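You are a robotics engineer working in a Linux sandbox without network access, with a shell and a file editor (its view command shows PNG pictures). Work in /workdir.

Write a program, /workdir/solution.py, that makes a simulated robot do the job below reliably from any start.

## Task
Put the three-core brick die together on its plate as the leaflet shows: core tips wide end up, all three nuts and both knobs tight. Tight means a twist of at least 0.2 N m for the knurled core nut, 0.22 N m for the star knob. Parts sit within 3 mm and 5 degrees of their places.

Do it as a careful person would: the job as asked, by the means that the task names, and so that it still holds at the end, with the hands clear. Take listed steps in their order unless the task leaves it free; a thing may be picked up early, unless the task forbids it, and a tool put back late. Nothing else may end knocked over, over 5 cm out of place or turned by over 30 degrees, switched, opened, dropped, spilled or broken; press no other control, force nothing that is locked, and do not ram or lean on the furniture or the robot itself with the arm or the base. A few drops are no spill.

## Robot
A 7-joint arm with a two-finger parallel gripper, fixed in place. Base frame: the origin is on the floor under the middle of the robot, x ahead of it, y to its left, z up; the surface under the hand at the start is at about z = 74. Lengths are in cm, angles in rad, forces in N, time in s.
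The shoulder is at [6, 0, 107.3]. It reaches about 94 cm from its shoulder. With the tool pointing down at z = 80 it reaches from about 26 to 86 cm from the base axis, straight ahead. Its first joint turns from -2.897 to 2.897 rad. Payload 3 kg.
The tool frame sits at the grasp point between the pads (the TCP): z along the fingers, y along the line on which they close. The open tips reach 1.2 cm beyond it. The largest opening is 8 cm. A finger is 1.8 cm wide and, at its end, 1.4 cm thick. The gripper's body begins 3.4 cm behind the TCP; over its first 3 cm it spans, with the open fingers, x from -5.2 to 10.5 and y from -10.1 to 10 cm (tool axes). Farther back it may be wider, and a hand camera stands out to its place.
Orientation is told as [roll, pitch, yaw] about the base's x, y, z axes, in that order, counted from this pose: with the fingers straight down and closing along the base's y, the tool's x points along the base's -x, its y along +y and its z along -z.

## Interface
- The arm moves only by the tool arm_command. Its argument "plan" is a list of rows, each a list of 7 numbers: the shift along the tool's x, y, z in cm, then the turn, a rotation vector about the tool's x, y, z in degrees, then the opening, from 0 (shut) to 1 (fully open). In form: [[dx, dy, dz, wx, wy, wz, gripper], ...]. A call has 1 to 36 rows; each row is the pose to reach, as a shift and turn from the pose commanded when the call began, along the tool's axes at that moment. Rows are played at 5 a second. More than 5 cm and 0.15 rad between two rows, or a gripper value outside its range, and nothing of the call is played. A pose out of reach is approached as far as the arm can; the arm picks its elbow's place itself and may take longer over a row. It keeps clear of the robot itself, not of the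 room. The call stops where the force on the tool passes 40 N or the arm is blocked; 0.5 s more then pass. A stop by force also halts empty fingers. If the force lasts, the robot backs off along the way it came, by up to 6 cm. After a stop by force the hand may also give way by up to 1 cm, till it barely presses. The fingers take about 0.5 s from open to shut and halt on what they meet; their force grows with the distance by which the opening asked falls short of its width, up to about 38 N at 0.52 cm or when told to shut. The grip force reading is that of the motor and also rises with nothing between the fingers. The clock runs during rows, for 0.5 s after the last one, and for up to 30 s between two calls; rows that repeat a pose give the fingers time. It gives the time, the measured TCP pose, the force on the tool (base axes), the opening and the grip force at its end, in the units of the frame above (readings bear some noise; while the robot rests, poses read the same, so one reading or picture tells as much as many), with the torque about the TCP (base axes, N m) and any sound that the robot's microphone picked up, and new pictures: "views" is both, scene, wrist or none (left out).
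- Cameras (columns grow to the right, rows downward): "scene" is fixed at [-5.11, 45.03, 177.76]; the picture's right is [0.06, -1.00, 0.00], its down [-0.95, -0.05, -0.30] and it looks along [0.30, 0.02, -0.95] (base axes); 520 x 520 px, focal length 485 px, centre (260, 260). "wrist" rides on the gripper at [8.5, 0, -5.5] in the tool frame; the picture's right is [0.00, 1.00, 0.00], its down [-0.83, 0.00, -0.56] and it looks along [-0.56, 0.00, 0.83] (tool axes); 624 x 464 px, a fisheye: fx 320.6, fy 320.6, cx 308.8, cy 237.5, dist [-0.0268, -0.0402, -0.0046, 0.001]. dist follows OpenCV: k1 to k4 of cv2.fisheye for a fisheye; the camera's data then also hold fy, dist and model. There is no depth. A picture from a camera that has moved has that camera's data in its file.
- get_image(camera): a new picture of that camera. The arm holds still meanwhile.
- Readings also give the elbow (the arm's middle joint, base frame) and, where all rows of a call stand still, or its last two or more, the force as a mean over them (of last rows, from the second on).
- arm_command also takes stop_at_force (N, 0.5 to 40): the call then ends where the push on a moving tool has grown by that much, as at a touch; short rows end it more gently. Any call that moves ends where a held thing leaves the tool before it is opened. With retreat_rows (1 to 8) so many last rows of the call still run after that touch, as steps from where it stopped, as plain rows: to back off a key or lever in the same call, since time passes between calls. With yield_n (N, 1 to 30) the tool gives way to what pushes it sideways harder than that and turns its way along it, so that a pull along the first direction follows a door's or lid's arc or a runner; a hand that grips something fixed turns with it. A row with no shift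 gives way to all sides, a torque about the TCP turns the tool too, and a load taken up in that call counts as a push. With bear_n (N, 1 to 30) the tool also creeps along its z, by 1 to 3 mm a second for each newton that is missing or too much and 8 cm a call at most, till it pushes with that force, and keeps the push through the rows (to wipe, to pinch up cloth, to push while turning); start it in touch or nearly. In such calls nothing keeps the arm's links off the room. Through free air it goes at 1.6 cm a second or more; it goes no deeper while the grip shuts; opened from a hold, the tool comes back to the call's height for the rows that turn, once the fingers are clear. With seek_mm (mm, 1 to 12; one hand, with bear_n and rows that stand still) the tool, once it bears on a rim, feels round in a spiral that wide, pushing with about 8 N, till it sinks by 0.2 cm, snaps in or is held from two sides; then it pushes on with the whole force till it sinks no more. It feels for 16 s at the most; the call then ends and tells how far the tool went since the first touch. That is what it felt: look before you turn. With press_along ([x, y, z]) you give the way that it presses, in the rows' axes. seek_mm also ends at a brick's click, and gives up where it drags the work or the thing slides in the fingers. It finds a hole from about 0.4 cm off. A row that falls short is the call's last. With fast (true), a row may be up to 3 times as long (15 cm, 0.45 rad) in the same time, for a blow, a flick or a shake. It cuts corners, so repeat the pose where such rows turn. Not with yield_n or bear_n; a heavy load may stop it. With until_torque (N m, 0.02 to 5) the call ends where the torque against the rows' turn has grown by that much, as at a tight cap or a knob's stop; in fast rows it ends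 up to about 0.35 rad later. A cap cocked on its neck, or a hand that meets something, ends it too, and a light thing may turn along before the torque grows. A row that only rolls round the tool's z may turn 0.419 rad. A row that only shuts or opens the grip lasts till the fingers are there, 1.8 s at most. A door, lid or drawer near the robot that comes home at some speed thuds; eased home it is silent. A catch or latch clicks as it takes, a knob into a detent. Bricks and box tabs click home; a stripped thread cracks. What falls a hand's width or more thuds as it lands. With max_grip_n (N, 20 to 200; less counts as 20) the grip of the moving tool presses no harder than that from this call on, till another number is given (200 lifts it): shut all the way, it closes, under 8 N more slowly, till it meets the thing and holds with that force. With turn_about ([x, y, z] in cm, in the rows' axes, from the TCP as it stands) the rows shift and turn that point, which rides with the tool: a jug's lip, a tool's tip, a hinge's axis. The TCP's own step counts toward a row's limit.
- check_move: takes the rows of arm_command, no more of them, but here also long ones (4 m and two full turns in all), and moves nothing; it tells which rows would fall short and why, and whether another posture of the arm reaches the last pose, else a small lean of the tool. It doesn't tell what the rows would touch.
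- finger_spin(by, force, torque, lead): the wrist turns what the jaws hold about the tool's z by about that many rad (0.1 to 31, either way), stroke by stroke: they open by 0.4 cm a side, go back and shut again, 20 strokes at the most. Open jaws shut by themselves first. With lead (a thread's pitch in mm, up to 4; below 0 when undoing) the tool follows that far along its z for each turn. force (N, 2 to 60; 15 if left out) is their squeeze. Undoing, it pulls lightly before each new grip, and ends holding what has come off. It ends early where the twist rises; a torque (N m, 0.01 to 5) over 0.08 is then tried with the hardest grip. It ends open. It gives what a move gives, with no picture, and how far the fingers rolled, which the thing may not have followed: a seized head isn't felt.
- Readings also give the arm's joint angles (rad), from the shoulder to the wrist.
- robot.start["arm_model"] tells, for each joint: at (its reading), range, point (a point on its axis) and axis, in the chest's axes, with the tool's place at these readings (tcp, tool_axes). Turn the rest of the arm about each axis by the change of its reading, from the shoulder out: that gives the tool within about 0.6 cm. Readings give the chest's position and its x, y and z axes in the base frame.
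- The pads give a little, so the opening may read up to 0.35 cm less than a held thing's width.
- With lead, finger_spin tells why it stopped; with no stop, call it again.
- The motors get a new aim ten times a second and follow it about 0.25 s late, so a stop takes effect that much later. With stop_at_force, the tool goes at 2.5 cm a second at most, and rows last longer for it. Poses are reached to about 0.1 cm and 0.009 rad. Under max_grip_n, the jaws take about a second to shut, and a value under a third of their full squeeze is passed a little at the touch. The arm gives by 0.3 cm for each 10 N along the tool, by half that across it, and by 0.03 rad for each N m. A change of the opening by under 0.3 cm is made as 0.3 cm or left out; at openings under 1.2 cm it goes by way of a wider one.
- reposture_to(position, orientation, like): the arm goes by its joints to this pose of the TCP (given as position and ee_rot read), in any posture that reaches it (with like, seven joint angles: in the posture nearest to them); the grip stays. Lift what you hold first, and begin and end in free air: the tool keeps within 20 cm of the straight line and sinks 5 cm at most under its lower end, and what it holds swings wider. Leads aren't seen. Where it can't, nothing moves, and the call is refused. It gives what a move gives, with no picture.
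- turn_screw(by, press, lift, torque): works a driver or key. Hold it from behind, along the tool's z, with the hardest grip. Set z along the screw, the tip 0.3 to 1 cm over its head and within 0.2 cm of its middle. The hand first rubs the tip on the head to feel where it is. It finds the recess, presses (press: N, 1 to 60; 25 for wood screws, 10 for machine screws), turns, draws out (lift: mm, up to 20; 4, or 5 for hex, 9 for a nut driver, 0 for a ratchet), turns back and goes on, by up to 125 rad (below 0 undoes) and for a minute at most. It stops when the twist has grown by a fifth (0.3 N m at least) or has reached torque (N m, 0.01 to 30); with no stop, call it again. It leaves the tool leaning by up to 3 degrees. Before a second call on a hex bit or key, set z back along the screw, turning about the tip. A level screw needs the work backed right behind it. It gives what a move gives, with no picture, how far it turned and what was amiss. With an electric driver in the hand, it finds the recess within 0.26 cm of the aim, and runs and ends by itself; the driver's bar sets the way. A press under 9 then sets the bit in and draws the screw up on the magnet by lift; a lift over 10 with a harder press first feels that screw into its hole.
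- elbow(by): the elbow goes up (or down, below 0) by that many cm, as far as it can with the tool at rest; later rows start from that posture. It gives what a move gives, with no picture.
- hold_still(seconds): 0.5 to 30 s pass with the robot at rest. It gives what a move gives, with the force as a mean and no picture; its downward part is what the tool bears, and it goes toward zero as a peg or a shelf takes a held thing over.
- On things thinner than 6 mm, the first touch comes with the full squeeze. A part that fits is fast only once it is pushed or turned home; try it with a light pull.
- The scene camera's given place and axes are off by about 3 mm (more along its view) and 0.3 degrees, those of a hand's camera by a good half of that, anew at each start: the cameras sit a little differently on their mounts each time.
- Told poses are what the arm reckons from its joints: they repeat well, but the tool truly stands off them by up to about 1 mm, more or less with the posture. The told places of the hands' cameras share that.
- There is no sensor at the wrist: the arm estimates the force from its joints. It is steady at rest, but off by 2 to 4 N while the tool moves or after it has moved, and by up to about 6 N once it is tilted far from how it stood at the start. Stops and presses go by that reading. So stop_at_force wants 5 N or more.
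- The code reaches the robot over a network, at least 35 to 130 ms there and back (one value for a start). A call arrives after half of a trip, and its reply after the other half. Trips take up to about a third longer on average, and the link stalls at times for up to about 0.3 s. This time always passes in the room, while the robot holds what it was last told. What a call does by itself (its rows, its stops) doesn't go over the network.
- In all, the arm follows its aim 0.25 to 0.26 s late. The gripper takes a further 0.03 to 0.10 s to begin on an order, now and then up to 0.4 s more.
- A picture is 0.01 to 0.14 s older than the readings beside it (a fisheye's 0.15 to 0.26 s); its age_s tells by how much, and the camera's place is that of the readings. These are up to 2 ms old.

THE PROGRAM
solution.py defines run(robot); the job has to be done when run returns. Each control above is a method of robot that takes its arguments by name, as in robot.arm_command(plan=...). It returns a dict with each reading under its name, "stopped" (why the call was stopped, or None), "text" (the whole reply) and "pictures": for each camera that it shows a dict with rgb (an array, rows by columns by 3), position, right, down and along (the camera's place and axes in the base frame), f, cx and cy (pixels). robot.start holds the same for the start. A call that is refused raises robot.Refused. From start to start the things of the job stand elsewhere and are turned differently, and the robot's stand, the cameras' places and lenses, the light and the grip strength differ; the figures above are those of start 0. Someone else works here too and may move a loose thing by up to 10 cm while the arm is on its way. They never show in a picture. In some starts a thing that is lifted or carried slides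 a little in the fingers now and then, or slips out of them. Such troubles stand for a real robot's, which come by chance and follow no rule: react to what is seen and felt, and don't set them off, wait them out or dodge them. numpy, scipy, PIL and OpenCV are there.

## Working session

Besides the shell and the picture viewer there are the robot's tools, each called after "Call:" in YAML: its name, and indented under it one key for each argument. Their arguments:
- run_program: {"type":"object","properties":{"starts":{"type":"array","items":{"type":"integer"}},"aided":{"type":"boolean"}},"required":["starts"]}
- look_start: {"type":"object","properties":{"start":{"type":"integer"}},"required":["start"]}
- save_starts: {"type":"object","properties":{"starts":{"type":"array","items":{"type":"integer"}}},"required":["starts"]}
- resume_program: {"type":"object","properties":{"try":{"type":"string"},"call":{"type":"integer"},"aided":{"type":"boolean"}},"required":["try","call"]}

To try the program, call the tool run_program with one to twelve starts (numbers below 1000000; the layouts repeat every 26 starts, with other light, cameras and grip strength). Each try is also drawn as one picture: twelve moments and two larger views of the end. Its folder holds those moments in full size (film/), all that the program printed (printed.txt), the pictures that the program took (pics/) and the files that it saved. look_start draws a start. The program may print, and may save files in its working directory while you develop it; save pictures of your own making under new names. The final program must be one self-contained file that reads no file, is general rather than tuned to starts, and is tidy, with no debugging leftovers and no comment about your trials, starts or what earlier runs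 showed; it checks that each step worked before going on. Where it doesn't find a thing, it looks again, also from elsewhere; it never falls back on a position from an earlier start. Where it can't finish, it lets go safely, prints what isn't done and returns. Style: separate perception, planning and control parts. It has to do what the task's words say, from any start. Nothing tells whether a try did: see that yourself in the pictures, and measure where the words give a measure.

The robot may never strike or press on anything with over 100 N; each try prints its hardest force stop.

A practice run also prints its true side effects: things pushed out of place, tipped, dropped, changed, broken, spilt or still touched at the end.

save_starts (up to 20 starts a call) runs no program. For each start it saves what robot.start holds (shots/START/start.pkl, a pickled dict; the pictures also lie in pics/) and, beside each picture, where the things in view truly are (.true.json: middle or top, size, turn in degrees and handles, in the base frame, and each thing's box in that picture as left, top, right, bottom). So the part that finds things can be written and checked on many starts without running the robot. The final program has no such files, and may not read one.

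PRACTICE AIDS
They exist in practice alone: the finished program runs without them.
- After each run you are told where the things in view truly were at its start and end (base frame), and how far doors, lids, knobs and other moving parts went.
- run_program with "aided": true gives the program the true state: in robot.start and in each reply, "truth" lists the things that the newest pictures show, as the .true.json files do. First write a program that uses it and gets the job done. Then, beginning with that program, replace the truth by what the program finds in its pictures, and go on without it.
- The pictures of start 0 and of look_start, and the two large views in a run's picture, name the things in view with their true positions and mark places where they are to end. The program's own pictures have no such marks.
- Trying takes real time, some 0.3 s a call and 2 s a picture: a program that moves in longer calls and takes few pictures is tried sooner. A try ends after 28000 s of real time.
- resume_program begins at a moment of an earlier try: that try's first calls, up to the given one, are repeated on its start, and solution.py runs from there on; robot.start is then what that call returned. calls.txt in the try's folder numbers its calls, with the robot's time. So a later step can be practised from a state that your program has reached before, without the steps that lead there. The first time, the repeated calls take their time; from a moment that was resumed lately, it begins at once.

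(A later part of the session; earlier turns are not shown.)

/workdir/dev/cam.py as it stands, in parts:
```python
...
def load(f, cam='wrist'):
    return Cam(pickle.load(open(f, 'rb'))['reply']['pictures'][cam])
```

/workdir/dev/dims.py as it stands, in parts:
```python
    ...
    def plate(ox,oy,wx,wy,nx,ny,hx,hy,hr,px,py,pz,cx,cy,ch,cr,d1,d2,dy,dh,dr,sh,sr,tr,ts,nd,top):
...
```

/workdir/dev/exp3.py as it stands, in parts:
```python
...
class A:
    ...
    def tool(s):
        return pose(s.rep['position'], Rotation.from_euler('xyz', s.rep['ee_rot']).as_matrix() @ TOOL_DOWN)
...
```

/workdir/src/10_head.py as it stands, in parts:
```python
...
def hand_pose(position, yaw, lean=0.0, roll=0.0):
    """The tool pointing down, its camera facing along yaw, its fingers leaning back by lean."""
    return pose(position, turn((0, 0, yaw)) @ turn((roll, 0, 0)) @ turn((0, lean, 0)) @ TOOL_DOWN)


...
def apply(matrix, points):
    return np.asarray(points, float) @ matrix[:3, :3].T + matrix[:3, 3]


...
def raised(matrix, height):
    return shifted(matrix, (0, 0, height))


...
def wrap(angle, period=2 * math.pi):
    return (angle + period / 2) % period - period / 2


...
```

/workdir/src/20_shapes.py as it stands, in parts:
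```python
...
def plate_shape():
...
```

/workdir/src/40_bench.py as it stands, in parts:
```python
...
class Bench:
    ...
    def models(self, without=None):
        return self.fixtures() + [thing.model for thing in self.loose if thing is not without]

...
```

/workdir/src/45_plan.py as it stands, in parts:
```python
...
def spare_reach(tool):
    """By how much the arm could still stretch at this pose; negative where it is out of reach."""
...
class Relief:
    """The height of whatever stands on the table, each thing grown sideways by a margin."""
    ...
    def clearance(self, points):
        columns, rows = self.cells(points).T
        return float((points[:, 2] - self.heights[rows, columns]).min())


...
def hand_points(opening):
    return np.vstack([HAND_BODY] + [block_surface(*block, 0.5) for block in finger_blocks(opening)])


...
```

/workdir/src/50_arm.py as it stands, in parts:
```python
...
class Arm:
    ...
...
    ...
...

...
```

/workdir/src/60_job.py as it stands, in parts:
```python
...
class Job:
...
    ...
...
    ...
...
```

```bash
def part_points(kind):
    length, width, height = kind.size
    return block_surface((-length / 2, -width / 2, 0), (length / 2, width / 2, height), 0.8)


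@dataclass
class Grip:
    """A way to take a part; only a direct one, upright and at its middle, serves to mount it."""
    thing: Thing
    tool: np.ndarray
    opening: float
    direct: bool
    cost: float


def grip_poses(thing):
    """Tool poses that would grip the part, each with a cost that is zero for a direct grip."""
    kind, yaw = thing.kind, yaw_of(thing.pose)
    leans, rolls, slides = (0, 0.15, -0.15, 0.3, -0.3, 0.45, 0.6), (0,), (0,)
    if kind.round:
        yaws = bearing(thing.place) + np.arange(-6, 13) * math.pi / 12
    elif kind is BRIDGE:
        yaws = (yaw - math.pi / 2, yaw + math.pi / 2)
    else:
        yaws = (yaw, yaw + math.pi)
        slides = (0, 2.5, -2.5, 4.5, -4.5)
        rolls = (0, 0.2, -0.2, 0.35, -0.35, 0.45, -0.45) if kind.size[2] > 2.5 else (0,)
    for yaw, lean, roll, slide in product(yaws, leans, rolls, slides):
        tool = hand_pose(apply(thing.pose, (slide, 0, kind.grip_z)), yaw, lean, roll)
        yield tool, 4 * abs(lean) + 8 * abs(roll) + 0.25 * abs(slide)


def plan_grips(bench, thing, hand_yaw):
    """The grips on a part that the arm can reach and that touch nothing else, best first."""
    others = bench.models(without=thing)
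    snug, roomy = (Relief(others, margin, floor=0) for margin in (0.25, 0.9))
    grips = []
    for gap in (2.2, 1.0):
        opening = thing.kind.grip_width + gap
        hand = hand_points(opening)
        for tool, awkward in grip_poses(thing):
            spare = spare_reach(tool)
            if spare < 0.3:
                continue
            points = apply(tool, hand)
            lift = max(0.0, TABLE_Z + 0.2 - points[:, 2].min())
            points[:, 2] += lift
            if lift > 0.45 or snug.clearance(points) < 0.3:
                continue
            look_eye = apply(raised(tool, LOOK_HEIGHT), CAMERA_MOUNT[:3, 3])
            cost = awkward + 3 * bool(awkward) + 1.5 * (roomy.clearance(points) < 0.6) + 0.7 * (gap < 2)
            cost += max(0, 1.5 - spare) + 0.15 * abs(wrist_turn(tool))
            cost += 0.4 * abs(wrap(hand_angles(tool)[0] - hand_yaw))
            cost += 1.5 * (snug.clearance(np.linspace(apply(thing.pose, (0, 0, 0.5)), look_eye, 40)) < 0)
            grips.append(Grip(thing, raised(tool, lift), opening, not awkward, cost))
    return sorted(grips, key=lambda grip: grip.cost)


def settle_in_jaws(kind, in_hand):
    """How a part lies once the jaws have shut on it: square to the pads and midway between them."""
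    if kind.round or kind is BRIDGE:
        axis = in_hand[:3, 2]
        wanted = unit(axis * (1, 0, 1))
    else:
        axis = in_hand[:3, 1]
        wanted = unit(axis * (0, 1, 0))
    normal = np.cross(axis, wanted)
    settled = pose(rotation=turn(unit(normal) * math.asin(np.linalg.norm(normal)))) @ in_hand
    settled[1, 3] = 0.0
    return settled


def plan_mounting(bench, seat, in_hand, hand_yaw):
    """The seat's pose on the plate, turned so that the hand holds the part there with ease."""
    spins = np.arange(24) * math.pi / 12 if seat.kind.round else (0, math.pi)
    away = yaw_of(bench.plate.pose) + math.pi / 2

    def cost(place):
        tool = bench.plate.pose @ place @ inverse(in_hand)
        yaw = hand_angles(tool)[0]
        return 10 * (spare_reach(tool) < 0) + abs(wrap(yaw - away)) + 0.3 * abs(wrap(yaw - hand_yaw))

    return min((seat.pose @ flat_pose(0, 0, 0, spin) for spin in spins), key=cost)


def way_in(seat, plate, place, in_hand):
    """Tool poses from above a seat's guides down to where the part is let go."""
    above = np.add(seat.dodge, (0, 0, seat.guide + 0.4))
    offsets = [above, (0, 0, seat.rest - 0.12)]
    if any(seat.dodge):
        offsets[1:1] = [np.add(seat.dodge, (0, 0, POST_HEIGHT - 0.3)), (0, 0, DOWEL_HEIGHT + 0.3)]
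    return [plate @ shifted(place, offset) @ inverse(in_hand) for offset in offsets]


def plan_free_spot(bench, kind, in_hand, tool):
    """The nearest free place on the table where a held part can be put and then gripped directly."""
    held = tool @ in_hand
    relief = Relief(bench.models(), 2.0)
    hand, part = hand_points(kind.grip_width + 1.5), part_points(kind)
    ends = [(s * kind.size[0] / 2, 0, 0) for s in (-1, 1)]
    steps = np.arange(-40, 41, 2.0)
    for dx, dy in sorted(product(steps, steps), key=lambda step: math.hypot(*step)):
        place = held[:3, 3] + (dx, dy, 0)
        swing = wrap(bearing(place) - bearing(held[:3, 3]))
        yaw = hand_angles(tool)[0] + swing + yaw_of(TOOL_DOWN_POSE @ in_hand)
        spot = flat_pose(place[0], place[1], TABLE_Z, yaw)
        put = spot @ inverse(in_hand)
        if not (NEAREST_REACH + 8 < distance(place, SHOULDER) < 77 and spare_reach(put) > 1):
            continue
        if relief.clearance(apply(spot, part)) < -0.01 or relief.clearance(apply(put, hand)) < -0.3:
            continue
        if bench.on_table(apply(spot, ends)):
            if any(grip.direct for grip in plan_grips(bench, Thing(kind, spot), 0)):
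                return spot
    return None


def plan_route(start, start_turn, goal, body, relief):
    """Tool poses that go up, across as low as the relief allows for the body's points, and down."""
    first, last = hand_angles(start), hand_angles(goal)
    first[0] = bearing(start[:3, 3]) + start_turn
    last[0] = bearing(goal[:3, 3]) + wrist_turn(goal)
    span, swing = np.linalg.norm(goal[:3, 3] - start[:3, 3]), np.linalg.norm(last - first)
    count = math.ceil(1.4 * max(span / ROW_STEP, swing / ROW_TURN, 0.5))
    shares = (1 - np.cos(np.linspace(0, math.pi, count + 1))) / 2
    poses = []
    for share in shares:
        place = start[:3, 3] + share * (goal[:3, 3] - start[:3, 3])
        place = within_reach(place, math.inf) if 0 < share < 1 else place
        poses.append(hand_pose(place, *(first + share * (last - first))))
    level = np.array([p[2, 3] for p in poses])
    needed = level + [HEADROOM - relief.clearance(apply(p, body)) for p in poses]
    needed = (needed - (span + 10 * swing) * np.abs(shares[:, None] - shares)).max(axis=1)
    needed = np.minimum(np.maximum.accumulate(needed), np.maximum.accumulate(needed[::-1])[::-1])
    poses = [raised(p, lift) for p, lift in zip(poses, (needed - level).clip(0))]
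    return [poses[0], *poses, poses[-1], goal]


EOF
sed -i 's/^TOOL_DOWN = np.diag(\[-1.0, 1.0, -1.0\])/TOOL_DOWN = np.diag([-1.0, 1.0, -1.0])\nTOOL_DOWN_POSE = np.diag([-1.0, 1.0, -1.0, 1.0])/' src/10_head.py
cat > src/50_arm.py <<'EOF'
# =============================================================================
# Control: the arm
# =============================================================================

AIM_SLACK = np.array([0.06, 0.06, 0.06, 0.005, 0.005, 0.005])
ROWS_PER_CALL = 36
THREAD_PITCH_MM = 1.25


class Setback(Exception):
    """A step went wrong in a way that a fresh look and another try may mend."""


class Slipped(Setback):
    """The part is no longer between the fingers."""


class Stuck(Exception):
    """The job cannot go on."""


class Arm:
    """Moves the tool to poses in the base frame, and notices when a held part is lost."""

    def __init__(self, robot):
        self.robot = robot
        self.opening = FULL_OPENING
        self.held_width = None
        self.mount_error = np.zeros(6)
        self.read(robot.start)

    def read(self, reply, aim=None):
        """Takes in a reply; the commanded pose is taken to be aim, as far as the reading allows."""
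        rotation = Rotation.from_euler("xyz", reply["ee_rot"]).as_matrix()
        self.tool = pose(reply["position"], rotation @ TOOL_DOWN)
        self.width = reply["gripper_width"]
        self.last_joint = reply["joint angles"][-1]
        self.aim = self.tool
        if aim is not None and not reply["stopped"]:
            gap = to_twist(inverse(self.tool) @ aim)
            self.aim = self.tool @ from_twist(gap.clip(-AIM_SLACK, AIM_SLACK))
        self.reply = reply  #dev
        if reply["stopped"]: note('      stopped:', reply["stopped"][:110], reply['position'], reply['ft_force'], self.width)  #dev
        if self.held_width and self.width < 0.5 * self.held_width:
            self.held_width = None
            raise Slipped("the part slipped out of the fingers")
        return reply

    @property
    def yaw(self):
        return hand_angles(self.tool)[0]

    @property
    def wrist_turn(self):
        return wrap(wrist_turn(self.tool) + self.last_joint) - self.last_joint

    def play(self, poses, **options):
        twists = [to_twist(inverse(self.aim) @ p) for p in poses]
        share = self.opening / FULL_OPENING
        plan = [[*t[:3].tolist(), *np.degrees(t[3:]).tolist(), float(share)] for t in twists]
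        return self.read(self.robot.arm_command(plan=plan, **options), poses[-1])

    def move(self, poses, step=ROW_STEP * 1.5, **options):
        """Goes through the poses in straight lines; tells whether nothing stopped the arm."""
        rows, last = [], self.aim
        for goal in poses:
            twist = to_twist(inverse(last) @ goal)
            size = max(np.linalg.norm(twist[:3]) / step, np.linalg.norm(twist[3:]) / 0.145)
            count = max(1, math.ceil(size))
            rows += [last @ from_twist(twist * (k + 1) / count) for k in range(count)]
            last = goal
        while rows:
            turns = [np.linalg.norm(to_twist(inverse(self.aim) @ row)[3:]) for row in rows[:ROWS_PER_CALL]]
            count = next((k for k, angle in enumerate(turns) if angle > 2.9), len(turns))
            if self.play(rows[:count], **options)["stopped"]:
                self.play([self.aim] * 2)
                return False
            rows = rows[count:]
        return True

    def miss(self, goal):
        """How far the tool is from a pose, a turn counting by its sweep at 10 cm."""
        gap = to_twist(inverse(self.tool) @ goal)
        return max(np.linalg.norm(gap[:3]), 10 * np.linalg.norm(gap[3:]))

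    def rise(self, height):
        return self.move([raised(self.aim, min(height, 1.0)), raised(self.aim, height)], step=2.0)

    def open(self, opening):
        self.held_width = None
        self.opening = min(opening, FULL_OPENING)
        self.play([self.aim] * 2)

    def shut(self):
        self.opening = 0.0
        self.play([self.aim] * 3)
        self.held_width = self.width

    def spin(self, angle, torque):
        """Screws what is between the jaws; tells whether the torque was reached."""
        self.held_width = None
        lead = math.copysign(THREAD_PITCH_MM, angle)
        reply = self.read(self.robot.finger_spin(by=angle, force=20, torque=torque, lead=lead))
        self.opening = min(self.width, FULL_OPENING)
        note('      spin', reply['time'], reply['fingers rolled'], reply['strokes'], reply['position'], reply['ee_rot'], reply['stopped'])  #dev
        return "torque" in (reply["stopped"] or "")

    def look(self):
        reply = self.play([self.aim] * 2, views="wrist")
        view = View(reply["pictures"]["wrist"], self.width, self.mount_error)
        keep(view, self)  #dev
        return view


EOF
cat > src/60_job.py <<'EOF'
# =============================================================================
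# Control: the job
# =============================================================================

SURVEY_Z = 105.0
SURVEY_SPOTS = ((-26, -9), (26, -9), (0, -9), (30, 8), (-30, 8), (0, 8), (46, -6), (-46, -6))
TRIES = 8


class Job:
    """Finds the parts and mounts them one by one, checking each before the next."""

    def __init__(self, robot):
        self.robot = robot
        self.arm = Arm(robot)
        self.bench = None
        self.held = None
        self.in_hand = None

    # Getting about and looking round

    def travel(self, goal):
        """Takes the hand, and what it holds, to a pose over whatever stands in the way."""
        arm, bench = self.arm, self.bench
        body = hand_points(max(arm.opening, arm.width))
        if self.held:
            body = np.vstack([body, apply(self.in_hand, part_points(self.held))])
        if bench:
            relief = Relief(bench.models(), 1.5, TABLE_Z + bench.tallest_loose() - 0.6)
        else:
            relief = Relief([], 0, SURVEY_Z - 3)
        if not arm.move(plan_route(arm.aim, arm.wrist_turn, goal, body, relief)):
            raise Setback("the arm was stopped on its way")
        if arm.miss(goal) > 0.3 and not (arm.move([goal]) and arm.miss(goal) < 0.4):
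            raise Setback("the arm fell short")

    def look_from(self, place, yaw, lean=0.0):
        self.travel(hand_pose(within_reach(place, 72), yaw, lean))
        return self.arm.look()

    def find_plate(self):
        """Looks for the plate around the middle of the scene camera's picture."""
        scene = View(self.robot.start["pictures"]["scene"])
        middle = scene.on_level(scene.centre, TABLE_Z)
        guesses = [thing.place for thing in detect(scene, [PLATE], middle, 35)] + [middle]
        guesses += [SHOULDER + 55 * heading(bearing(middle) + side) for side in (0.5, -0.5, 1, -1)]
        for guess in guesses:
            away = bearing(guess)
            view = self.look_from(np.r_[(guess - 6 * heading(away))[:2], SURVEY_Z], away, 0.25)
            for plate in detect(view, [PLATE], guess, 25):
                note('plate', plate.score, plate.place)  #dev
                behind = plate.pose[:3, 1] @ heading(bearing(plate.place)) > 0
                yaw = yaw_of(plate.pose) + (0 if behind else math.pi)
                return Thing(PLATE, flat_pose(*plate.place[:2], TABLE_Z, yaw))
        raise Stuck("the plate was not found")

    def survey(self):
        """Finds the plate and the leaflet, calibrates the wrist camera, and finds the parts."""
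        arm, plate = self.arm, self.find_plate()
        away = yaw_of(plate.pose) + math.pi / 2
        leaflet = detect_leaflet(self.look_from(apply(plate.pose, (0, 3, SURVEY_Z - TABLE_Z)), away, 0.2), plate)
        self.bench = bench = Bench(plate)
        bench.leaflet = leaflet or Thing(LEAFLET, plate.pose @ flat_pose(0, 18, 0))
        yaws = away + np.array([-1.3, -0.4, 0.6, 1.6])
        views = [self.look_from(plate.place + 3 * heading(yaw) + (0, 0, 17), yaw) for yaw in yaws]
        arm.mount_error, plate.pose = calibrate_mount(views, PLATE.shape, plate.pose)
        note('leaflet', tw(inverse(plate.pose) @ bench.leaflet.pose), 'mount', arm.mount_error, 'plate', to_twist(plate.pose))  #dev
        self.search(PARTS)

    def search(self, kinds):
        """Looks over the table from one spot after another until all parts of these kinds are known."""
        bench = self.bench
        for x, y in SURVEY_SPOTS:
            above = apply(bench.plate.pose, (x, y, 26))
            view = self.look_from(above, yaw_of(bench.plate.pose) + math.pi / 2, 0.2)
            bench.update(view, apply(bench.plate.pose, (x, y + 5, 0)), 27)
            note('  survey', x, y, [len(bench.of_kind(k)) for k in PARTS])  #dev
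            if bench.has_all(kinds):
                return

    def fit_plate(self, view, near):
        """The plate as this view shows it, true to the place near; follows it if it was moved."""
        bench = self.bench
        hiding = bench.mounted() + ([(self.held.shape, view.tool @ self.in_hand)] if self.held else [])
        freedom = np.array([0.15, 0.15, 0.08, 0.002, 0.002, 0.004])
        fit = fit_pose([view], PLATE.shape, bench.plate.pose, freedom, hiding, frame=bench.plate.pose @ near)
        note('      plate %.2f' % fit.support, fit.count, tw(inverse(bench.plate.pose @ near) @ fit.pose @ near))  #dev
        return fit.pose

    # Taking a part and putting it down

    def choose_grip(self, things, refused):
        grips = [grip for thing in things for grip in plan_grips(self.bench, thing, self.arm.yaw)]

        def cost(grip):
            failures = sum(np.abs(grip.tool - tool).max() < 0.4 for tool in refused)
            return grip.cost + 2 * failures + 0.02 * distance(grip.thing.place, SHOULDER) - grip.thing.score

        return min(grips, key=cost, default=None)

    def approach(self, kind, refused):
        """Goes to look at a loose part from close by; gives the grip for it, and the view."""
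        arm, bench = self.arm, self.bench
        for _ in range(TRIES):
            grip = self.choose_grip(bench.of_kind(kind), refused)
            if grip is None:
                self.search([kind])
                grip = self.choose_grip(bench.of_kind(kind), refused)
            if grip is None:
                raise Setback(f"no {kind.name} was found that can be gripped")
            note('   grip', grip.thing.place, 'r %.0f' % distance(grip.thing.place, SHOULDER), 'turn %.2f' % wrist_turn(grip.tool), hand_angles(grip.tool)[1:], 'open', grip.opening, 'cost %.1f' % grip.cost)  #dev
            arm.opening = grip.opening
            self.travel(raised(grip.tool, LOOK_HEIGHT))
            view = arm.look()
            bench.update(view, grip.thing.place, 13)
            thing = bench.nearest(kind, grip.thing.place, 1.5)
            note('      seen', thing and (round(thing.score, 2), thing.place - grip.thing.place))  #dev
            grip = self.choose_grip([thing], refused) if thing else None
            if grip and arm.miss(raised(grip.tool, LOOK_HEIGHT)) < 5:
                return grip, view
        raise Setback(f"the {kind.name} was not where it had been seen")

    def take(self, grip, view):
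        arm, bench, thing = self.arm, self.bench, grip.thing
        kind = thing.kind
        arm.opening = grip.opening
        arm.move([raised(grip.tool, 5)] * 2, step=1.5)
        if not arm.move([grip.tool], step=0.5, stop_at_force=12) or arm.miss(grip.tool) > 0.5:
            raise Setback(f"the fingers did not get down to the {kind.name}")
        close = arm.look()
        freedom = np.array([0.3, 0.3, 0.1, 0, 0, 0.03 * bool(kind.period)])
        others = bench.models(without=thing)
        fit = fit_pose([view, close], kind.shape, thing.pose, freedom, others, (4, 3, 2, 2))
        still = fit_pose([close], kind.shape, fit.pose, freedom / 10, others, (2,))
        note('      at part %.2f %.2f' % (fit.support, still.support), tw(inverse(close.tool) @ fit.pose @ TOOL_DOWN_POSE))  #dev
        if still.support < 0.3:
            raise Setback(f"the {kind.name} is not between the fingers")
        arm.shut()
        note('      width', arm.width)  #dev
        if not -0.45 < arm.width - kind.grip_width < 0.3:
            arm.open(grip.opening)
            raise Setback(f"the fingers did not shut on the {kind.name}")
        bench.loose.remove(thing)
        self.held, self.in_hand = kind, settle_in_jaws(kind, inverse(close.tool) @ fit.pose)

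    def let_go(self):
        self.arm.open(self.held.grip_width + 1.2)
        self.held = None

    def look_at_held(self):
        view = self.arm.look()
        self.in_hand = inverse(view.tool) @ fit_in_hand(view, self.held, self.in_hand).pose
        return view

    def put_aside(self):
        """Sets the held part down on a free place within easy reach."""
        arm, bench, kind = self.arm, self.bench, self.held
        spot = plan_free_spot(bench, kind, self.in_hand, arm.tool)
        if spot is None:
            raise Stuck(f"there is no free place for the {kind.name}")
        note('   aside', spot[:3, 3])  #dev
        self.travel(raised(spot, 2.5) @ inverse(self.in_hand))
        self.look_at_held()
        arm.move([raised(spot, height) @ inverse(self.in_hand) for height in (2.0, -0.1)], step=0.4, stop_at_force=12)
        self.let_go()
        bench.loose.append(Thing(kind, spot, 1.0))
        arm.rise(LOOK_HEIGHT)

    def fetch(self, kind, refused):
        """Gets a part of this kind into a direct grip, by way of a better place if need be."""
        for _ in range(3):
            grip, view = self.approach(kind, refused)
            refused.append(grip.tool)
            self.take(grip, view)
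            refused.pop()
            if grip.direct:
                return
            self.put_aside()
        raise Setback(f"the {kind.name} could not be gripped upright")

    # Mounting

    def insert(self, seat):
        """Lowers the held part on to its seat; gives the tool pose at which it rests there."""
        arm, bench = self.arm, self.bench
        place = plan_mounting(bench, seat, self.in_hand, arm.yaw)
        self.travel(raised(way_in(seat, bench.plate.pose, place, self.in_hand)[0], HEADROOM - 0.4))
        for attempt in range(5):
            before = self.in_hand
            view = self.look_at_held()
            plate = self.fit_plate(view, seat.pose)
            spin = yaw_of(inverse(before) @ self.in_hand) if seat.kind.round else 0
            place = place @ flat_pose(0, 0, 0, spin)
            nudge = 0.08 * heading(2.1 * attempt) * (attempt > 1)
            poses = [shifted(p, nudge) for p in way_in(seat, plate, place, self.in_hand)]
            arm.move([poses[0]] * 2, step=0.5)
            note('      over', tw(inverse(poses[0] @ self.in_hand) @ arm.tool @ self.in_hand))  #dev
            arm.move(poses[1:], step=0.3, stop_at_force=14)
            height = (inverse(plate @ place) @ arm.tool @ self.in_hand)[2, 3]
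            note('      down %.2f' % height, arm.reply['ft_force'], arm.reply['torque'], tw(inverse(poses[-1] @ self.in_hand) @ arm.tool @ self.in_hand))  #dev
            if height < seat.rest + 0.18:
                return
            arm.move([raised(arm.aim, seat.guide + HEADROOM - height)], step=0.5)
        raise Setback(f"the {seat.kind.name} did not go on to its seat")

    def tighten(self, seat):
        self.held = None
        for _ in range(3):
            if self.arm.spin(31, seat.torque):
                return
        raise Setback(f"the {seat.kind.name} did not become tight")

    def sits(self, seat, view):
        """Whether the view shows the part down on its seat."""
        bench, kind = self.bench, seat.kind
        plate = self.fit_plate(view, seat.pose)
        others = [(PLATE.shape, plate)] + bench.mounted(without=seat)
        freedom = np.array([0.04, 0.04, 0.3, 0.005, 0.005, 0.2 if kind is KNOB else 0.003])
        spins = (0, -0.35, 0.35) if kind is KNOB else (0,)
        fits = [fit_pose([view], kind.shape, plate @ seat.pose @ flat_pose(0, 0, 0, spin), freedom, others)
                for spin in spins]
        fit = max(fits, key=lambda fit: fit.support)
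        off = to_twist(inverse(plate @ seat.pose) @ fit.pose)
        note('      sits %.2f' % fit.support, fit.count, tw(from_twist(off)))  #dev
        return fit.support > 0.4 and np.abs(off[:3]).max() < 0.2

    def mount(self, seat):
        arm, bench, refused = self.arm, self.bench, []
        for _ in range(TRIES):
            try:
                if not self.held:
                    self.fetch(seat.kind, refused)
                self.insert(seat)
                if seat.torque:
                    self.tighten(seat)
                else:
                    self.let_go()
                bench.fill(seat)
                arm.rise(LOOK_HEIGHT)
                if not self.sits(seat, arm.look()):
                    note('   DOUBT')  #dev
                return
            except Setback as setback:
                print(f"{seat.kind.name}: {setback}")
                if isinstance(setback, Slipped):
                    kind, self.held = self.held, None
                    place = arm.tool[:3, 3]
                    note('   slipped at', arm.reply['time'], place, 'plate frame', apply(inverse(bench.plate.pose), place))  #dev
                    arm.open(FULL_OPENING)
                    arm.rise(12)
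                    bench.update(arm.look(), place, 18)
                else:
                    arm.rise(LOOK_HEIGHT)
        raise Stuck(f"the {seat.kind.name} could not be mounted")

    def work(self):
        self.survey()
        dev_skip(self)  #dev
        for seat in list(self.bench.open_seats):
            note(seat.kind.name, seat.pose[:2, 3], 't', self.arm.reply['time'])  #dev
            self.mount(seat)


def run(robot):
    job = Job(robot)
    try:
        job.work()
    except Stuck as trouble:
        print(f"Not done: {trouble}.")
    job.arm.rise(10)
EOF
cat > dev/devtail.py <<'EOF'


import pickle
np.set_printoptions(precision=2, suppress=True, linewidth=200)
_LOG, _N = [], [0]
def note(*a):
    line = ' '.join(str(x) for x in a)
    with open('log.txt', 'a') as f: f.write(line + '\n')
    if 'DOUBT' in line or 'slipped at' in line: print(line)
def tw(m):
    return '[' + ' '.join('%.0f' % v for v in to_twist(m) * [100, 100, 100, 1000, 1000, 1000]) + ']'
def keep(view, arm):
    _N[0] += 1
    pic = dict(arm.reply['pictures']['wrist']); pic['rgb'] = cv2.imencode('.png', pic['rgb'])[1].tobytes()
    pickle.dump({'pic': pic, 'width': arm.width, 'err': arm.mount_error, 'truth': arm.reply.get('truth')}, open('v%03d.pkl' % _N[0], 'wb'))
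    note('      (v%03d)' % _N[0])
def dev_skip(job):
    pass
EOF
cat > build.sh <<'EOF'
#!/bin/bash
# build.sh dev [extra files] | final
cd /workdir
if [ "$1" = final ]; then cat src/[0-9]*.py | grep -v '#dev$' > solution.py
else shift; cat src/[0-9]*.py dev/devtail.py "$@" > solution.py; fi
python -c "import solution"
EOF
chmod +x build.sh; ./build.sh dev
cat >> dev/dbg.py <<'EOF'
def note(*a): print(*a)
def tw(m): return '[' + ' '.join('%.0f' % v for v in to_twist(m) * [100, 100, 100, 1000, 1000, 1000]) + ']'
def lv(d,n):
    z=pickle.load(open(f'/workdir/runs/{d}/v{n:03d}.pkl','rb')); p=z['pic']; p['rgb']=cv2.imdecode(np.frombuffer(p['rgb'],np.uint8),1)
    v=View(p,z['width'],z['err']); v.truth=z['truth']; return v
EOF
cat > dev/t_plan.py <<'EOF'
import sys,time; sys.path.insert(0,'/workdir/dev')
from dbg import *
for i in [int(a) for a in sys.argv[1:]] or [1, 2, 3, 4, 8, 9, 11, 15, 18, 19, 20, 21]:
    d=f'runs/007_start{i}'; P=pickle.load(open(d+'/plate.pkl','rb'))
    b=Bench(Thing(PLATE,P)); b.leaflet=detect_leaflet(ld(f'{d}/001_first.pkl'),b.plate)
    for k,x in enumerate((-26,0,26)): b.update(ld(f'{d}/00{k+2}_survey.pkl'),apply(P,(x,-4,0)),27)
    print(i,[len(b.of_kind(k)) for k in PARTS]); t=time.time()
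    for seat in list(b.open_seats):
        gs=[g for th in b.of_kind(seat.kind) for g in plan_grips(b,th,bearing(P[:3,3]))]
        if not gs: print('   none',seat.kind.name,[(apply(inverse(P),t_.place),distance(t_.place,SHOULDER)) for t_ in b.of_kind(seat.kind)]); b.fill(seat); continue
        g=min(gs,key=lambda g:g.cost+0.02*distance(g.thing.place,SHOULDER)); b.loose.remove(g.thing)
        if g.cost>1.5:
            H=settle_in_jaws(seat.kind,inverse(g.tool)@g.thing.pose); sp=None if g.direct else plan_free_spot(b,seat.kind,H,g.tool)
            print('  ',seat.kind.name,apply(inverse(P),g.thing.place)[:2].round(1),'r %.0f'%distance(g.thing.place,SHOULDER),'turn %.2f'%wrist_turn(g.tool),hand_angles(g.tool)[1:],H[:3,3].round(1),g.opening,'cost %.1f'%g.cost,'spare %.1f'%spare_reach(g.tool),None if sp is None else apply(inverse(P),sp[:3,3])[:2].round(1))
        b.fill(seat)
    print('   %.1fs'%(time.time()-t))
EOF
python dev/t_plan.py
```

```text
1 [1, 3, 3, 3, 4, 2, 2, 2]
   short liner [-10.1  14.3] r 73 turn -1.51 [-0.3 -0.2] [-3.5  0.   3.9] 2.8 cost 9.9 spare 3.7 [-23.9   8.2]
   clamp bar [  3.6 -18.8] r 37 turn 1.27 [0. 0.] [-0.   0.   1.3] 4.0 cost 2.2 spare 16.0 None
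   3.5s
2 [1, 3, 3, 3, 3, 2, 2, 2]
   core tip [39.6 17. ] r 84 turn -0.00 [-0.3  0. ] [0.6 0.  1.8] 5.6 cost 4.6 spare 1.3 [38.1  9.9]
   core nut [28.  17.7] r 80 turn 0.26 [-0.15  0.  ] [0.2 0.  1.4] 4.9 cost 3.7 spare 2.2 [25.2 14.9]
   none short liner []
   none clamp bar [(array([ -0.874, -17.878,   0.019]), 41.156584215208525)]
   2.6s
3 [1, 3, 3, 3, 4, 2, 2, 2]
   core sleeve [20.3 16.3] r 81 turn 0.26 [-0.15  0.  ] [0.3 0.  2. ] 4.0 cost 3.7 spare 1.9 [25.9 10.7]
   core tip [28.3 21.1] r 86 turn 3.14 [0.6 0. ] [-1.1  0.   1.6] 5.6 cost 8.5 spare 1.7 [26.9 11.2]
   short liner [-30.4  -6.6] r 72 turn 0.88 [0. 0.] [0.  0.  2.7] 2.8 cost 2.9 spare 7.5 None
   short liner [-27.7  -1.7] r 75 turn 0.95 [0. 0.] [0.  0.  2.7] 2.8 cost 2.9 spare 5.0 None
   short liner [-32.2   3.1] r 81 turn 0.90 [-0.3  0. ] [0.8 0.  2.6] 4.0 cost 4.8 spare 1.8 [-26.6   0.3]
   short liner [-32.2  10.2] r 87 turn 1.32 [ 0.   -0.45] [-4.5  0.   2.7] 4.0 cost 9.3 spare 0.7 [-25.4   1.4]
   clamp bar [ -2.2 -18.1] r 49 turn 1.23 [0. 0.] [4.5 0.  1.3] 4.0 cost 6.4 spare 29.0 [ -5.  -20.9]
   2.9s
4 [1, 2, 3, 2, 4, 2, 2, 2]
   none core sleeve [(array([ 2.127, 11.707,  0.002]), 66.54998376978746)]
   none core sleeve [(array([ 2.127, 11.707,  0.002]), 66.54998376978746)]
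   core nut [ 9.8 13.6] r 68 turn -0.00 [0. 0.] [-0.   0.   1.3] 4.9 cost 1.6 spare 11.5 None
   none core nut []
   short liner [-28.5   4.9] r 70 turn 1.14 [0. 0.] [-0.   0.   2.7] 4.0 cost 2.3 spare 9.7 None
   short liner [-25.3   9.8] r 73 turn 1.11 [0. 0.] [-0.   0.   2.7] 4.0 cost 2.2 spare 7.1 None
   short liner [-28.9  17.9] r 82 turn 0.48 [-0.15 -0.35] [0.4 0.  2.7] 4.0 cost 6.8 spare 3.1 [-25.6   7.4]
   none clamp bar [(array([ -1.716, -18.081,   0.011]), 37.946811406849285)]
   2.9s
8 [1, 3, 3, 3, 4, 2, 2, 2]
   short liner [-27.1  10.1] r 67 turn 1.16 [0. 0.] [-0.   0.   2.7] 4.0 cost 2.3 spare 13.1 None
   clamp bar [  6.9 -21.9] r 26 turn 1.77 [0. 0.] [-4.5  0.   1.4] 2.8 cost 7.2 spare 5.5 [24.  10.6]
   none clamp bar [(array([ -2.126, -18.151,  -0.009]), 30.79135435556596)]
   3.4s
9 [1, 2, 3, 3, 4, 2, 2, 2]
   none core sleeve []
   core tip [34.4 20.3] r 80 turn 0.52 [-0.15  0.  ] [0.3 0.  1.9] 5.6 cost 3.7 spare 2.5 [31.5 17.5]
   short liner [-28.7  17.9] r 80 turn 0.64 [ 0.  -0.2] [2.5 0.  2.7] 4.0 cost 6.8 spare 0.4 [-25.6   7.1]
   clamp bar [  2.4 -18.7] r 36 turn 1.47 [0. 0.] [-0.   0.   1.3] 4.0 cost 2.3 spare 14.5 None
   3.1s
11 [1, 3, 3, 3, 4, 2, 2, 2]
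   short liner [-27.2   1.2] r 60 turn 0.92 [0. 0.] [0.  0.  2.7] 2.8 cost 2.9 spare 19.6 None
   short liner [-23.2  10.1] r 66 turn -1.03 [0. 0.] [-2.5  0.   2.7] 4.0 cost 4.0 spare 15.1 [-24.7   8.7]
   none clamp bar [(array([ -1.236, -17.23 ,   0.065]), 32.7573615808622)]
   4.2s
15 [1, 3, 3, 3, 4, 2, 2, 2]
   short liner [ 2.9 12.9] r 68 turn 1.28 [0.15 0.  ] [-2.9  0.   2.3] 2.8 cost 7.1 spare 12.2 [21.3 11.5]
   long liner [-30.5 -16.3] r 55 turn 0.70 [0. 0.] [0.  0.  2.7] 2.8 cost 2.8 spare 24.8 None
   none clamp bar [(array([  4.748, -16.265,   0.053]), 38.33807945722275)]
   3.3s
18 [1, 3, 3, 3, 4, 2, 2, 2]
   none core sleeve [(array([33.192, 23.4  , -0.003]), 77.95041621870271)]
   short liner [-30.9  -3.1] r 68 turn 0.79 [0. 0.] [4.5 0.  2.7] 4.0 cost 4.8 spare 9.1 None
   none clamp bar [(array([  0.042, -17.721,  -0.   ]), 38.00316268876811)]
   3.4s
19 [1, 3, 3, 3, 4, 2, 2, 2]
   core sleeve [28.5 23.4] r 76 turn 1.83 [-0.3  0. ] [0.6 0.  1.9] 4.0 cost 6.5 spare 1.8 [35.6  7.9]
   short liner [-17.3  13.4] r 67 turn 1.21 [0.45 0.  ] [2.9 0.  4.4] 4.0 cost 6.7 spare 7.9 [-18.7  12. ]
   none clamp bar [(array([ -0.359, -17.671,   0.032]), 32.14693829533154)]
   3.3s
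20 [1, 3, 3, 3, 4, 2, 2, 2]
   core sleeve [  2.8 -12.9] r 42 turn 0.00 [0. 0.] [0. 0. 2.] 4.0 cost 1.5 spare 21.1 None
   core sleeve [33.3 24. ] r 82 turn 0.52 [-0.3  0. ] [0.6 0.  1.9] 4.0 cost 4.3 spare 2.1 [27.6  4.2]
   short liner [-29.4  -4.5] r 63 turn 0.90 [0. 0.] [0.  0.  2.7] 4.0 cost 2.2 spare 16.8 None
   short liner [-29.5  -9.3] r 59 turn 0.97 [0. 0.] [0.  0.  2.7] 2.8 cost 2.9 spare 20.5 None
   clamp bar [ -0.1 -22.5] r 33 turn 1.30 [0. 0.] [0.  0.  1.3] 2.8 cost 3.0 spare 12.2 None
   clamp bar [  2.9 -18. ] r 37 turn 1.35 [0.15 0.  ] [4.2 0.  2.1] 4.0 cost 7.0 spare 16.6 [  2.9 -20.9]
   3.1s
21 [1, 3, 3, 3, 4, 2, 2, 2]
   core sleeve [ 12.9 -12.3] r 42 turn 0.79 [0. 0.] [-0.  0.  2.] 4.0 cost 1.8 spare 21.3 None
   short liner [-16.3  13.8] r 73 turn -1.62 [0. 0.] [-4.5  0.   2.7] 4.0 cost 4.9 spare 7.4 [-20.6  12.4]
   none short liner [(array([ 3.594, 13.54 , -0.002]), 68.0732080120129)]
   clamp bar [ -3.3 -24. ] r 33 turn 1.22 [0. 0.] [-0.   0.   1.3] 2.8 cost 3.0 spare 11.5 None
   3.5s
```

```bash
cd /workdir && cat > dev/x_probe.py <<'EOF'

def run(robot):
    job = Job(robot); job.survey(); arm, bench = job.arm, job.bench
    P = bench.plate.pose; stud = apply(P, (0, 6.9, 7.2))
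    sh = plate_shape(); sh.hulls = [h for h in sh.hulls if not (abs(h[:, 0].mean()) < .1 and h[:, 1].mean() > 6 and h[:, 2].max() > 6)]
    rel = Relief([(sh, P)] + bench.models()[1:], 0.4)
    pts = hand_points(0); arm.opening = 0
    G = [(x, y) for x in (-5.9, -5.2, -4.4, -3.6, -2.9, 2.9, 3.6, 5, 7, 8.5, 10, 10.9) for y in (-4, -3, -2, 0, 2, 3, 4)]
    G += [(x, y) for x in (-3.2, -2.7, -2.2, 0, 2.2, 2.7, 3.2) for y in (-10.2, -9.4, -8, -5.5, 5.5, 8, 9.4, 10.2)]
    out = []
    for x, y in G:
        best = None
        for yaw in np.arange(0, 6.28, 0.1):
            T = hand_pose((0, 0, 0), yaw); T[:3, 3] = stud - apply(T, (x, y, -3.4))
            if spare_reach(T) < 1: continue
            c = min(rel.clearance(apply(T, pts)), 2.4) - 0.1 * abs(wrap(yaw - arm.yaw))
            if best is None or c > best[0]: best = c, T
        T = best[1]; depth = min(rel.clearance(apply(T, pts)), 2.4) - 0.2
        job.travel(raised(T, 0.7))
        free = arm.move([raised(T, -depth)], step=0.25, stop_at_force=7)
        F = np.array(arm.reply['ft_force']); z = arm.tool[2, 3] - T[2, 3]
        out.append((x, y, free, -z, depth, F[2]))
        arm.move([raised(T, 1.5)])
    pickle.dump(out, open('probe.pkl', 'wb'))
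EOF
./build.sh dev dev/x_probe.py
```

```text
(no output)
```

Call:
run_program:
  starts: [8]
  aided: true

```text
start 8: the program ran to its end; ended at 868 s after 457 calls; force stops 1, the hardest at 40 N; side effects: none; picture: runs/008_start8/film.png
truly, at the start (base frame, cm): core bridge middle [41.6, 13.8, 77.1], turned -87.0 degrees; core sleeve middle [45.1, -14.9, 74.9], turned 44.0 degrees; core tip middle [57.7, -17.5, 75.1], turned -76.0 degrees; core sleeve middle [66.5, -1.6, 74.9], turned -178.0 degrees; core tip middle [63.2, -17.2, 75.1], turned -85.0 degrees; core sleeve middle [47.7, -21.7, 74.9], turned 35.0 degrees; core tip middle [70.7, -29.2, 75.1], turned 16.0 degrees; short liner middle [71.4, 38.8, 75.5], turned 65.0 degrees; short liner middle [49.2, 31.8, 75.5], turned 62.0 degrees; short liner middle [57.9, 35.2, 75.5], turned -81.0 degrees; short liner middle [64.6, 31.8, 75.5], turned -86.0 degrees; long liner middle [41.3, 38.8, 75.5], turned 78.0 degrees; clamp bar middle [31.7, -1.4, 74.5], turned 88.0 degrees; long liner middle [34.0, 35.0, 75.5], turned 84.0 degrees; clamp bar middle [35.7, 7.6, 74.5], turned -90.0 degrees; knurled core nut middle [39.7, -16.5, 74.6], turned 13.0 degrees
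truly, at the end (base frame, cm): core bridge middle [41.6, 13.8, 77.1], turned -87.0 degrees; core tip middle [57.7, -17.5, 75.1], turned -76.0 degrees; core sleeve middle [66.5, -1.6, 74.9], turned -178.0 degrees; core tip middle [63.2, -17.2, 75.1], turned -85.0 degrees; core sleeve middle [47.7, -21.7, 74.9], turned 35.0 degrees; core tip middle [70.7, -29.2, 75.1], turned 16.0 degrees; short liner middle [71.4, 38.8, 75.5], turned 65.0 degrees; short liner middle [49.2, 31.8, 75.5], turned 62.0 degrees; short liner middle [57.9, 35.2, 75.5], turned -81.0 degrees; short liner middle [64.6, 31.8, 75.5], turned -86.0 degrees; long liner middle [41.3, 38.8, 75.5], turned 78.0 degrees; clamp bar middle [31.7, -1.4, 74.5], turned 88.0 degrees; long liner middle [34.0, 35.0, 75.5], turned 84.0 degrees; clamp bar middle [35.7, 7.6, 74.5], turned -90.0 degrees; knurled core nut middle [57.3, -30.4, 74.6], turned -74.0 degrees; knurled core nut middle [56.7, -38.3, 74.6], turned -174.0 degrees
```

```bash
cd /workdir; d=$(ls -d runs/* | tail -1); head -22 $d/log.txt | grep -v '(v0'; python - <<EOF
import pickle
o=pickle.load(open('$d/probe.pkl','rb'))
xs=[]
for x,y,free,z,depth,F in o:
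    if not xs or xs[-1]!=x: xs.append(x); print('\nx %5.1f:'%x,end='')
    print('  %5.1f:%s%4.1f'%(y,'>' if free else '=',z),end='')
EOF
```

```text
plate 0.8441005481896013 [54.02  4.67 73.9 ]
leaflet [153 2112 0 -0 0 64] mount [ 0.28 -0.16 -0.16  0.    0.    0.  ] plate [53.7   5.   74.   -0.   -0.   -1.57]
  survey -26 -9 [1, 0, 0, 0, 4, 2, 1, 0]
  survey 26 -9 [1, 2, 3, 3, 4, 2, 2, 2]
  survey 0 -9 [1, 3, 3, 3, 4, 2, 2, 2]
      stopped: stopped in row 11: the force on the tool changed by as much as was asked; the commanded pose now lies on the r [55.83, 6.95, 76.57] [-0.5, 1.0, 4.9] 0.0
      stopped: stopped in row 11: the force on the tool changed by as much as was asked; the commanded pose now lies on the r [55.05, 5.65, 76.52] [-0.7, -0.5, 2.4] 0.0
      stopped: stopped in row 11: the force on the tool changed by as much as was asked; the commanded pose now lies on the r [56.57, 6.69, 76.63] [-2.2, 2.1, 3.8] 0.0
      stopped: stopped in row 10: the force on the tool changed by as much as was asked; the commanded pose now lies on the r [57.72, 3.03, 76.63] [-0.2, 0.6, 2.8] 0.0
      stopped: stopped in row 11: the force on the tool changed by as much as was asked; the commanded pose now lies on the r [57.83, 4.19, 76.62] [-0.9, 0.2, 3.3] 0.0
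      stopped: stopped in row 8: the force on the tool changed by as much as was asked; the commanded pose now lies on the ro [65.55, 14.73, 77.06] [-1.7, 2.1, 3.6] 0.0
      stopped: stopped in row 11: the force on the tool changed by as much as was asked; the commanded pose now lies on the r [55.67, 13.37, 75.96] [-1.8, 1.7, 4.1] 0.0
      stopped: stopped in row 9: the force on the tool changed by as much as was asked; the commanded pose now lies on the ro [56.92, 12.34, 76.85] [-3.4, 1.2, 1.5] 0.0

x  -5.9:   -4.0:> 1.9   -3.0:> 1.9   -2.0:> 1.9    0.0:> 1.9    2.0:> 1.8    3.0:> 1.9    4.0:> 1.9
x  -5.2:   -4.0:> 1.9   -3.0:> 1.9   -2.0:> 1.9    0.0:= 1.2    2.0:= 1.3    3.0:> 1.8    4.0:> 1.8
x  -4.4:   -4.0:> 1.8   -3.0:> 1.9   -2.0:> 1.9    0.0:= 1.2    2.0:> 1.9    3.0:> 1.9    4.0:> 1.9
x  -3.6:   -4.0:> 1.9   -3.0:> 1.9   -2.0:> 1.9    0.0:= 1.2    2.0:> 1.9    3.0:> 1.9    4.0:> 1.9
x  -2.9:   -4.0:> 1.9   -3.0:> 1.9   -2.0:> 1.9    0.0:= 1.2    2.0:> 1.9    3.0:> 1.9    4.0:> 1.9
x   2.9:   -4.0:> 1.9   -3.0:> 1.9   -2.0:> 1.9    0.0:> 2.0    2.0:> 1.9    3.0:> 1.9    4.0:> 1.9
x   3.6:   -4.0:> 1.9   -3.0:> 1.9   -2.0:> 1.9    0.0:> 1.9    2.0:> 1.8    3.0:> 1.9    4.0:> 1.9
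x   5.0:   -4.0:> 1.9   -3.0:> 1.9   -2.0:> 1.8    0.0:> 1.9    2.0:> 1.9    3.0:> 1.9    4.0:> 1.9
x   7.0:   -4.0:> 1.9   -3.0:> 1.9   -2.0:> 1.9    0.0:> 1.9    2.0:> 1.9    3.0:> 1.9    4.0:> 1.9
x   8.5:   -4.0:> 1.9   -3.0:> 1.9   -2.0:> 1.9    0.0:> 1.9    2.0:> 1.9    3.0:> 1.8    4.0:> 1.8
x  10.0:   -4.0:> 1.9   -3.0:> 1.9   -2.0:> 1.8    0.0:> 1.9    2.0:> 2.0    3.0:> 2.0    4.0:> 1.9
x  10.9:   -4.0:> 1.9   -3.0:> 1.9   -2.0:> 1.9    0.0:= 0.7    2.0:> 1.8    3.0:> 1.9    4.0:> 1.9
x  -3.2:  -10.2:> 1.9   -9.4:> 1.9   -8.0:> 1.9   -5.5:> 2.0    5.5:> 1.9    8.0:> 1.9    9.4:> 1.9   10.2:> 1.8
x  -2.7:  -10.2:> 1.9   -9.4:> 1.9   -8.0:> 1.9   -5.5:> 1.9    5.5:> 1.9    8.0:> 1.9    9.4:> 1.9   10.2:> 1.9
x  -2.2:  -10.2:> 1.9   -9.4:= 1.8   -8.0:= 0.9   -5.5:> 1.9    5.5:> 1.9    8.0:> 1.9    9.4:> 1.9   10.2:> 1.9
x   0.0:  -10.2:= 0.8   -9.4:= 0.1   -8.0:= 0.1   -5.5:= 0.1    5.5:= 0.1    8.0:= 0.1    9.4:= 0.1   10.2:= 0.7
x   2.2:  -10.2:> 1.9   -9.4:> 1.9   -8.0:> 1.8   -5.5:= 1.7    5.5:> 1.9    8.0:> 1.9    9.4:> 1.9   10.2:> 1.9
x   2.7:  -10.2:> 2.0   -9.4:> 1.9   -8.0:> 2.0   -5.5:> 1.9    5.5:> 1.9    8.0:> 2.0    9.4:> 1.9   10.2:> 1.9
x   3.2:  -10.2:> 1.1   -9.4:> 1.9   -8.0:> 1.9   -5.5:> 1.9    5.5:> 1.9    8.0:> 1.9    9.4:> 1.9   10.2:> 1.8
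```

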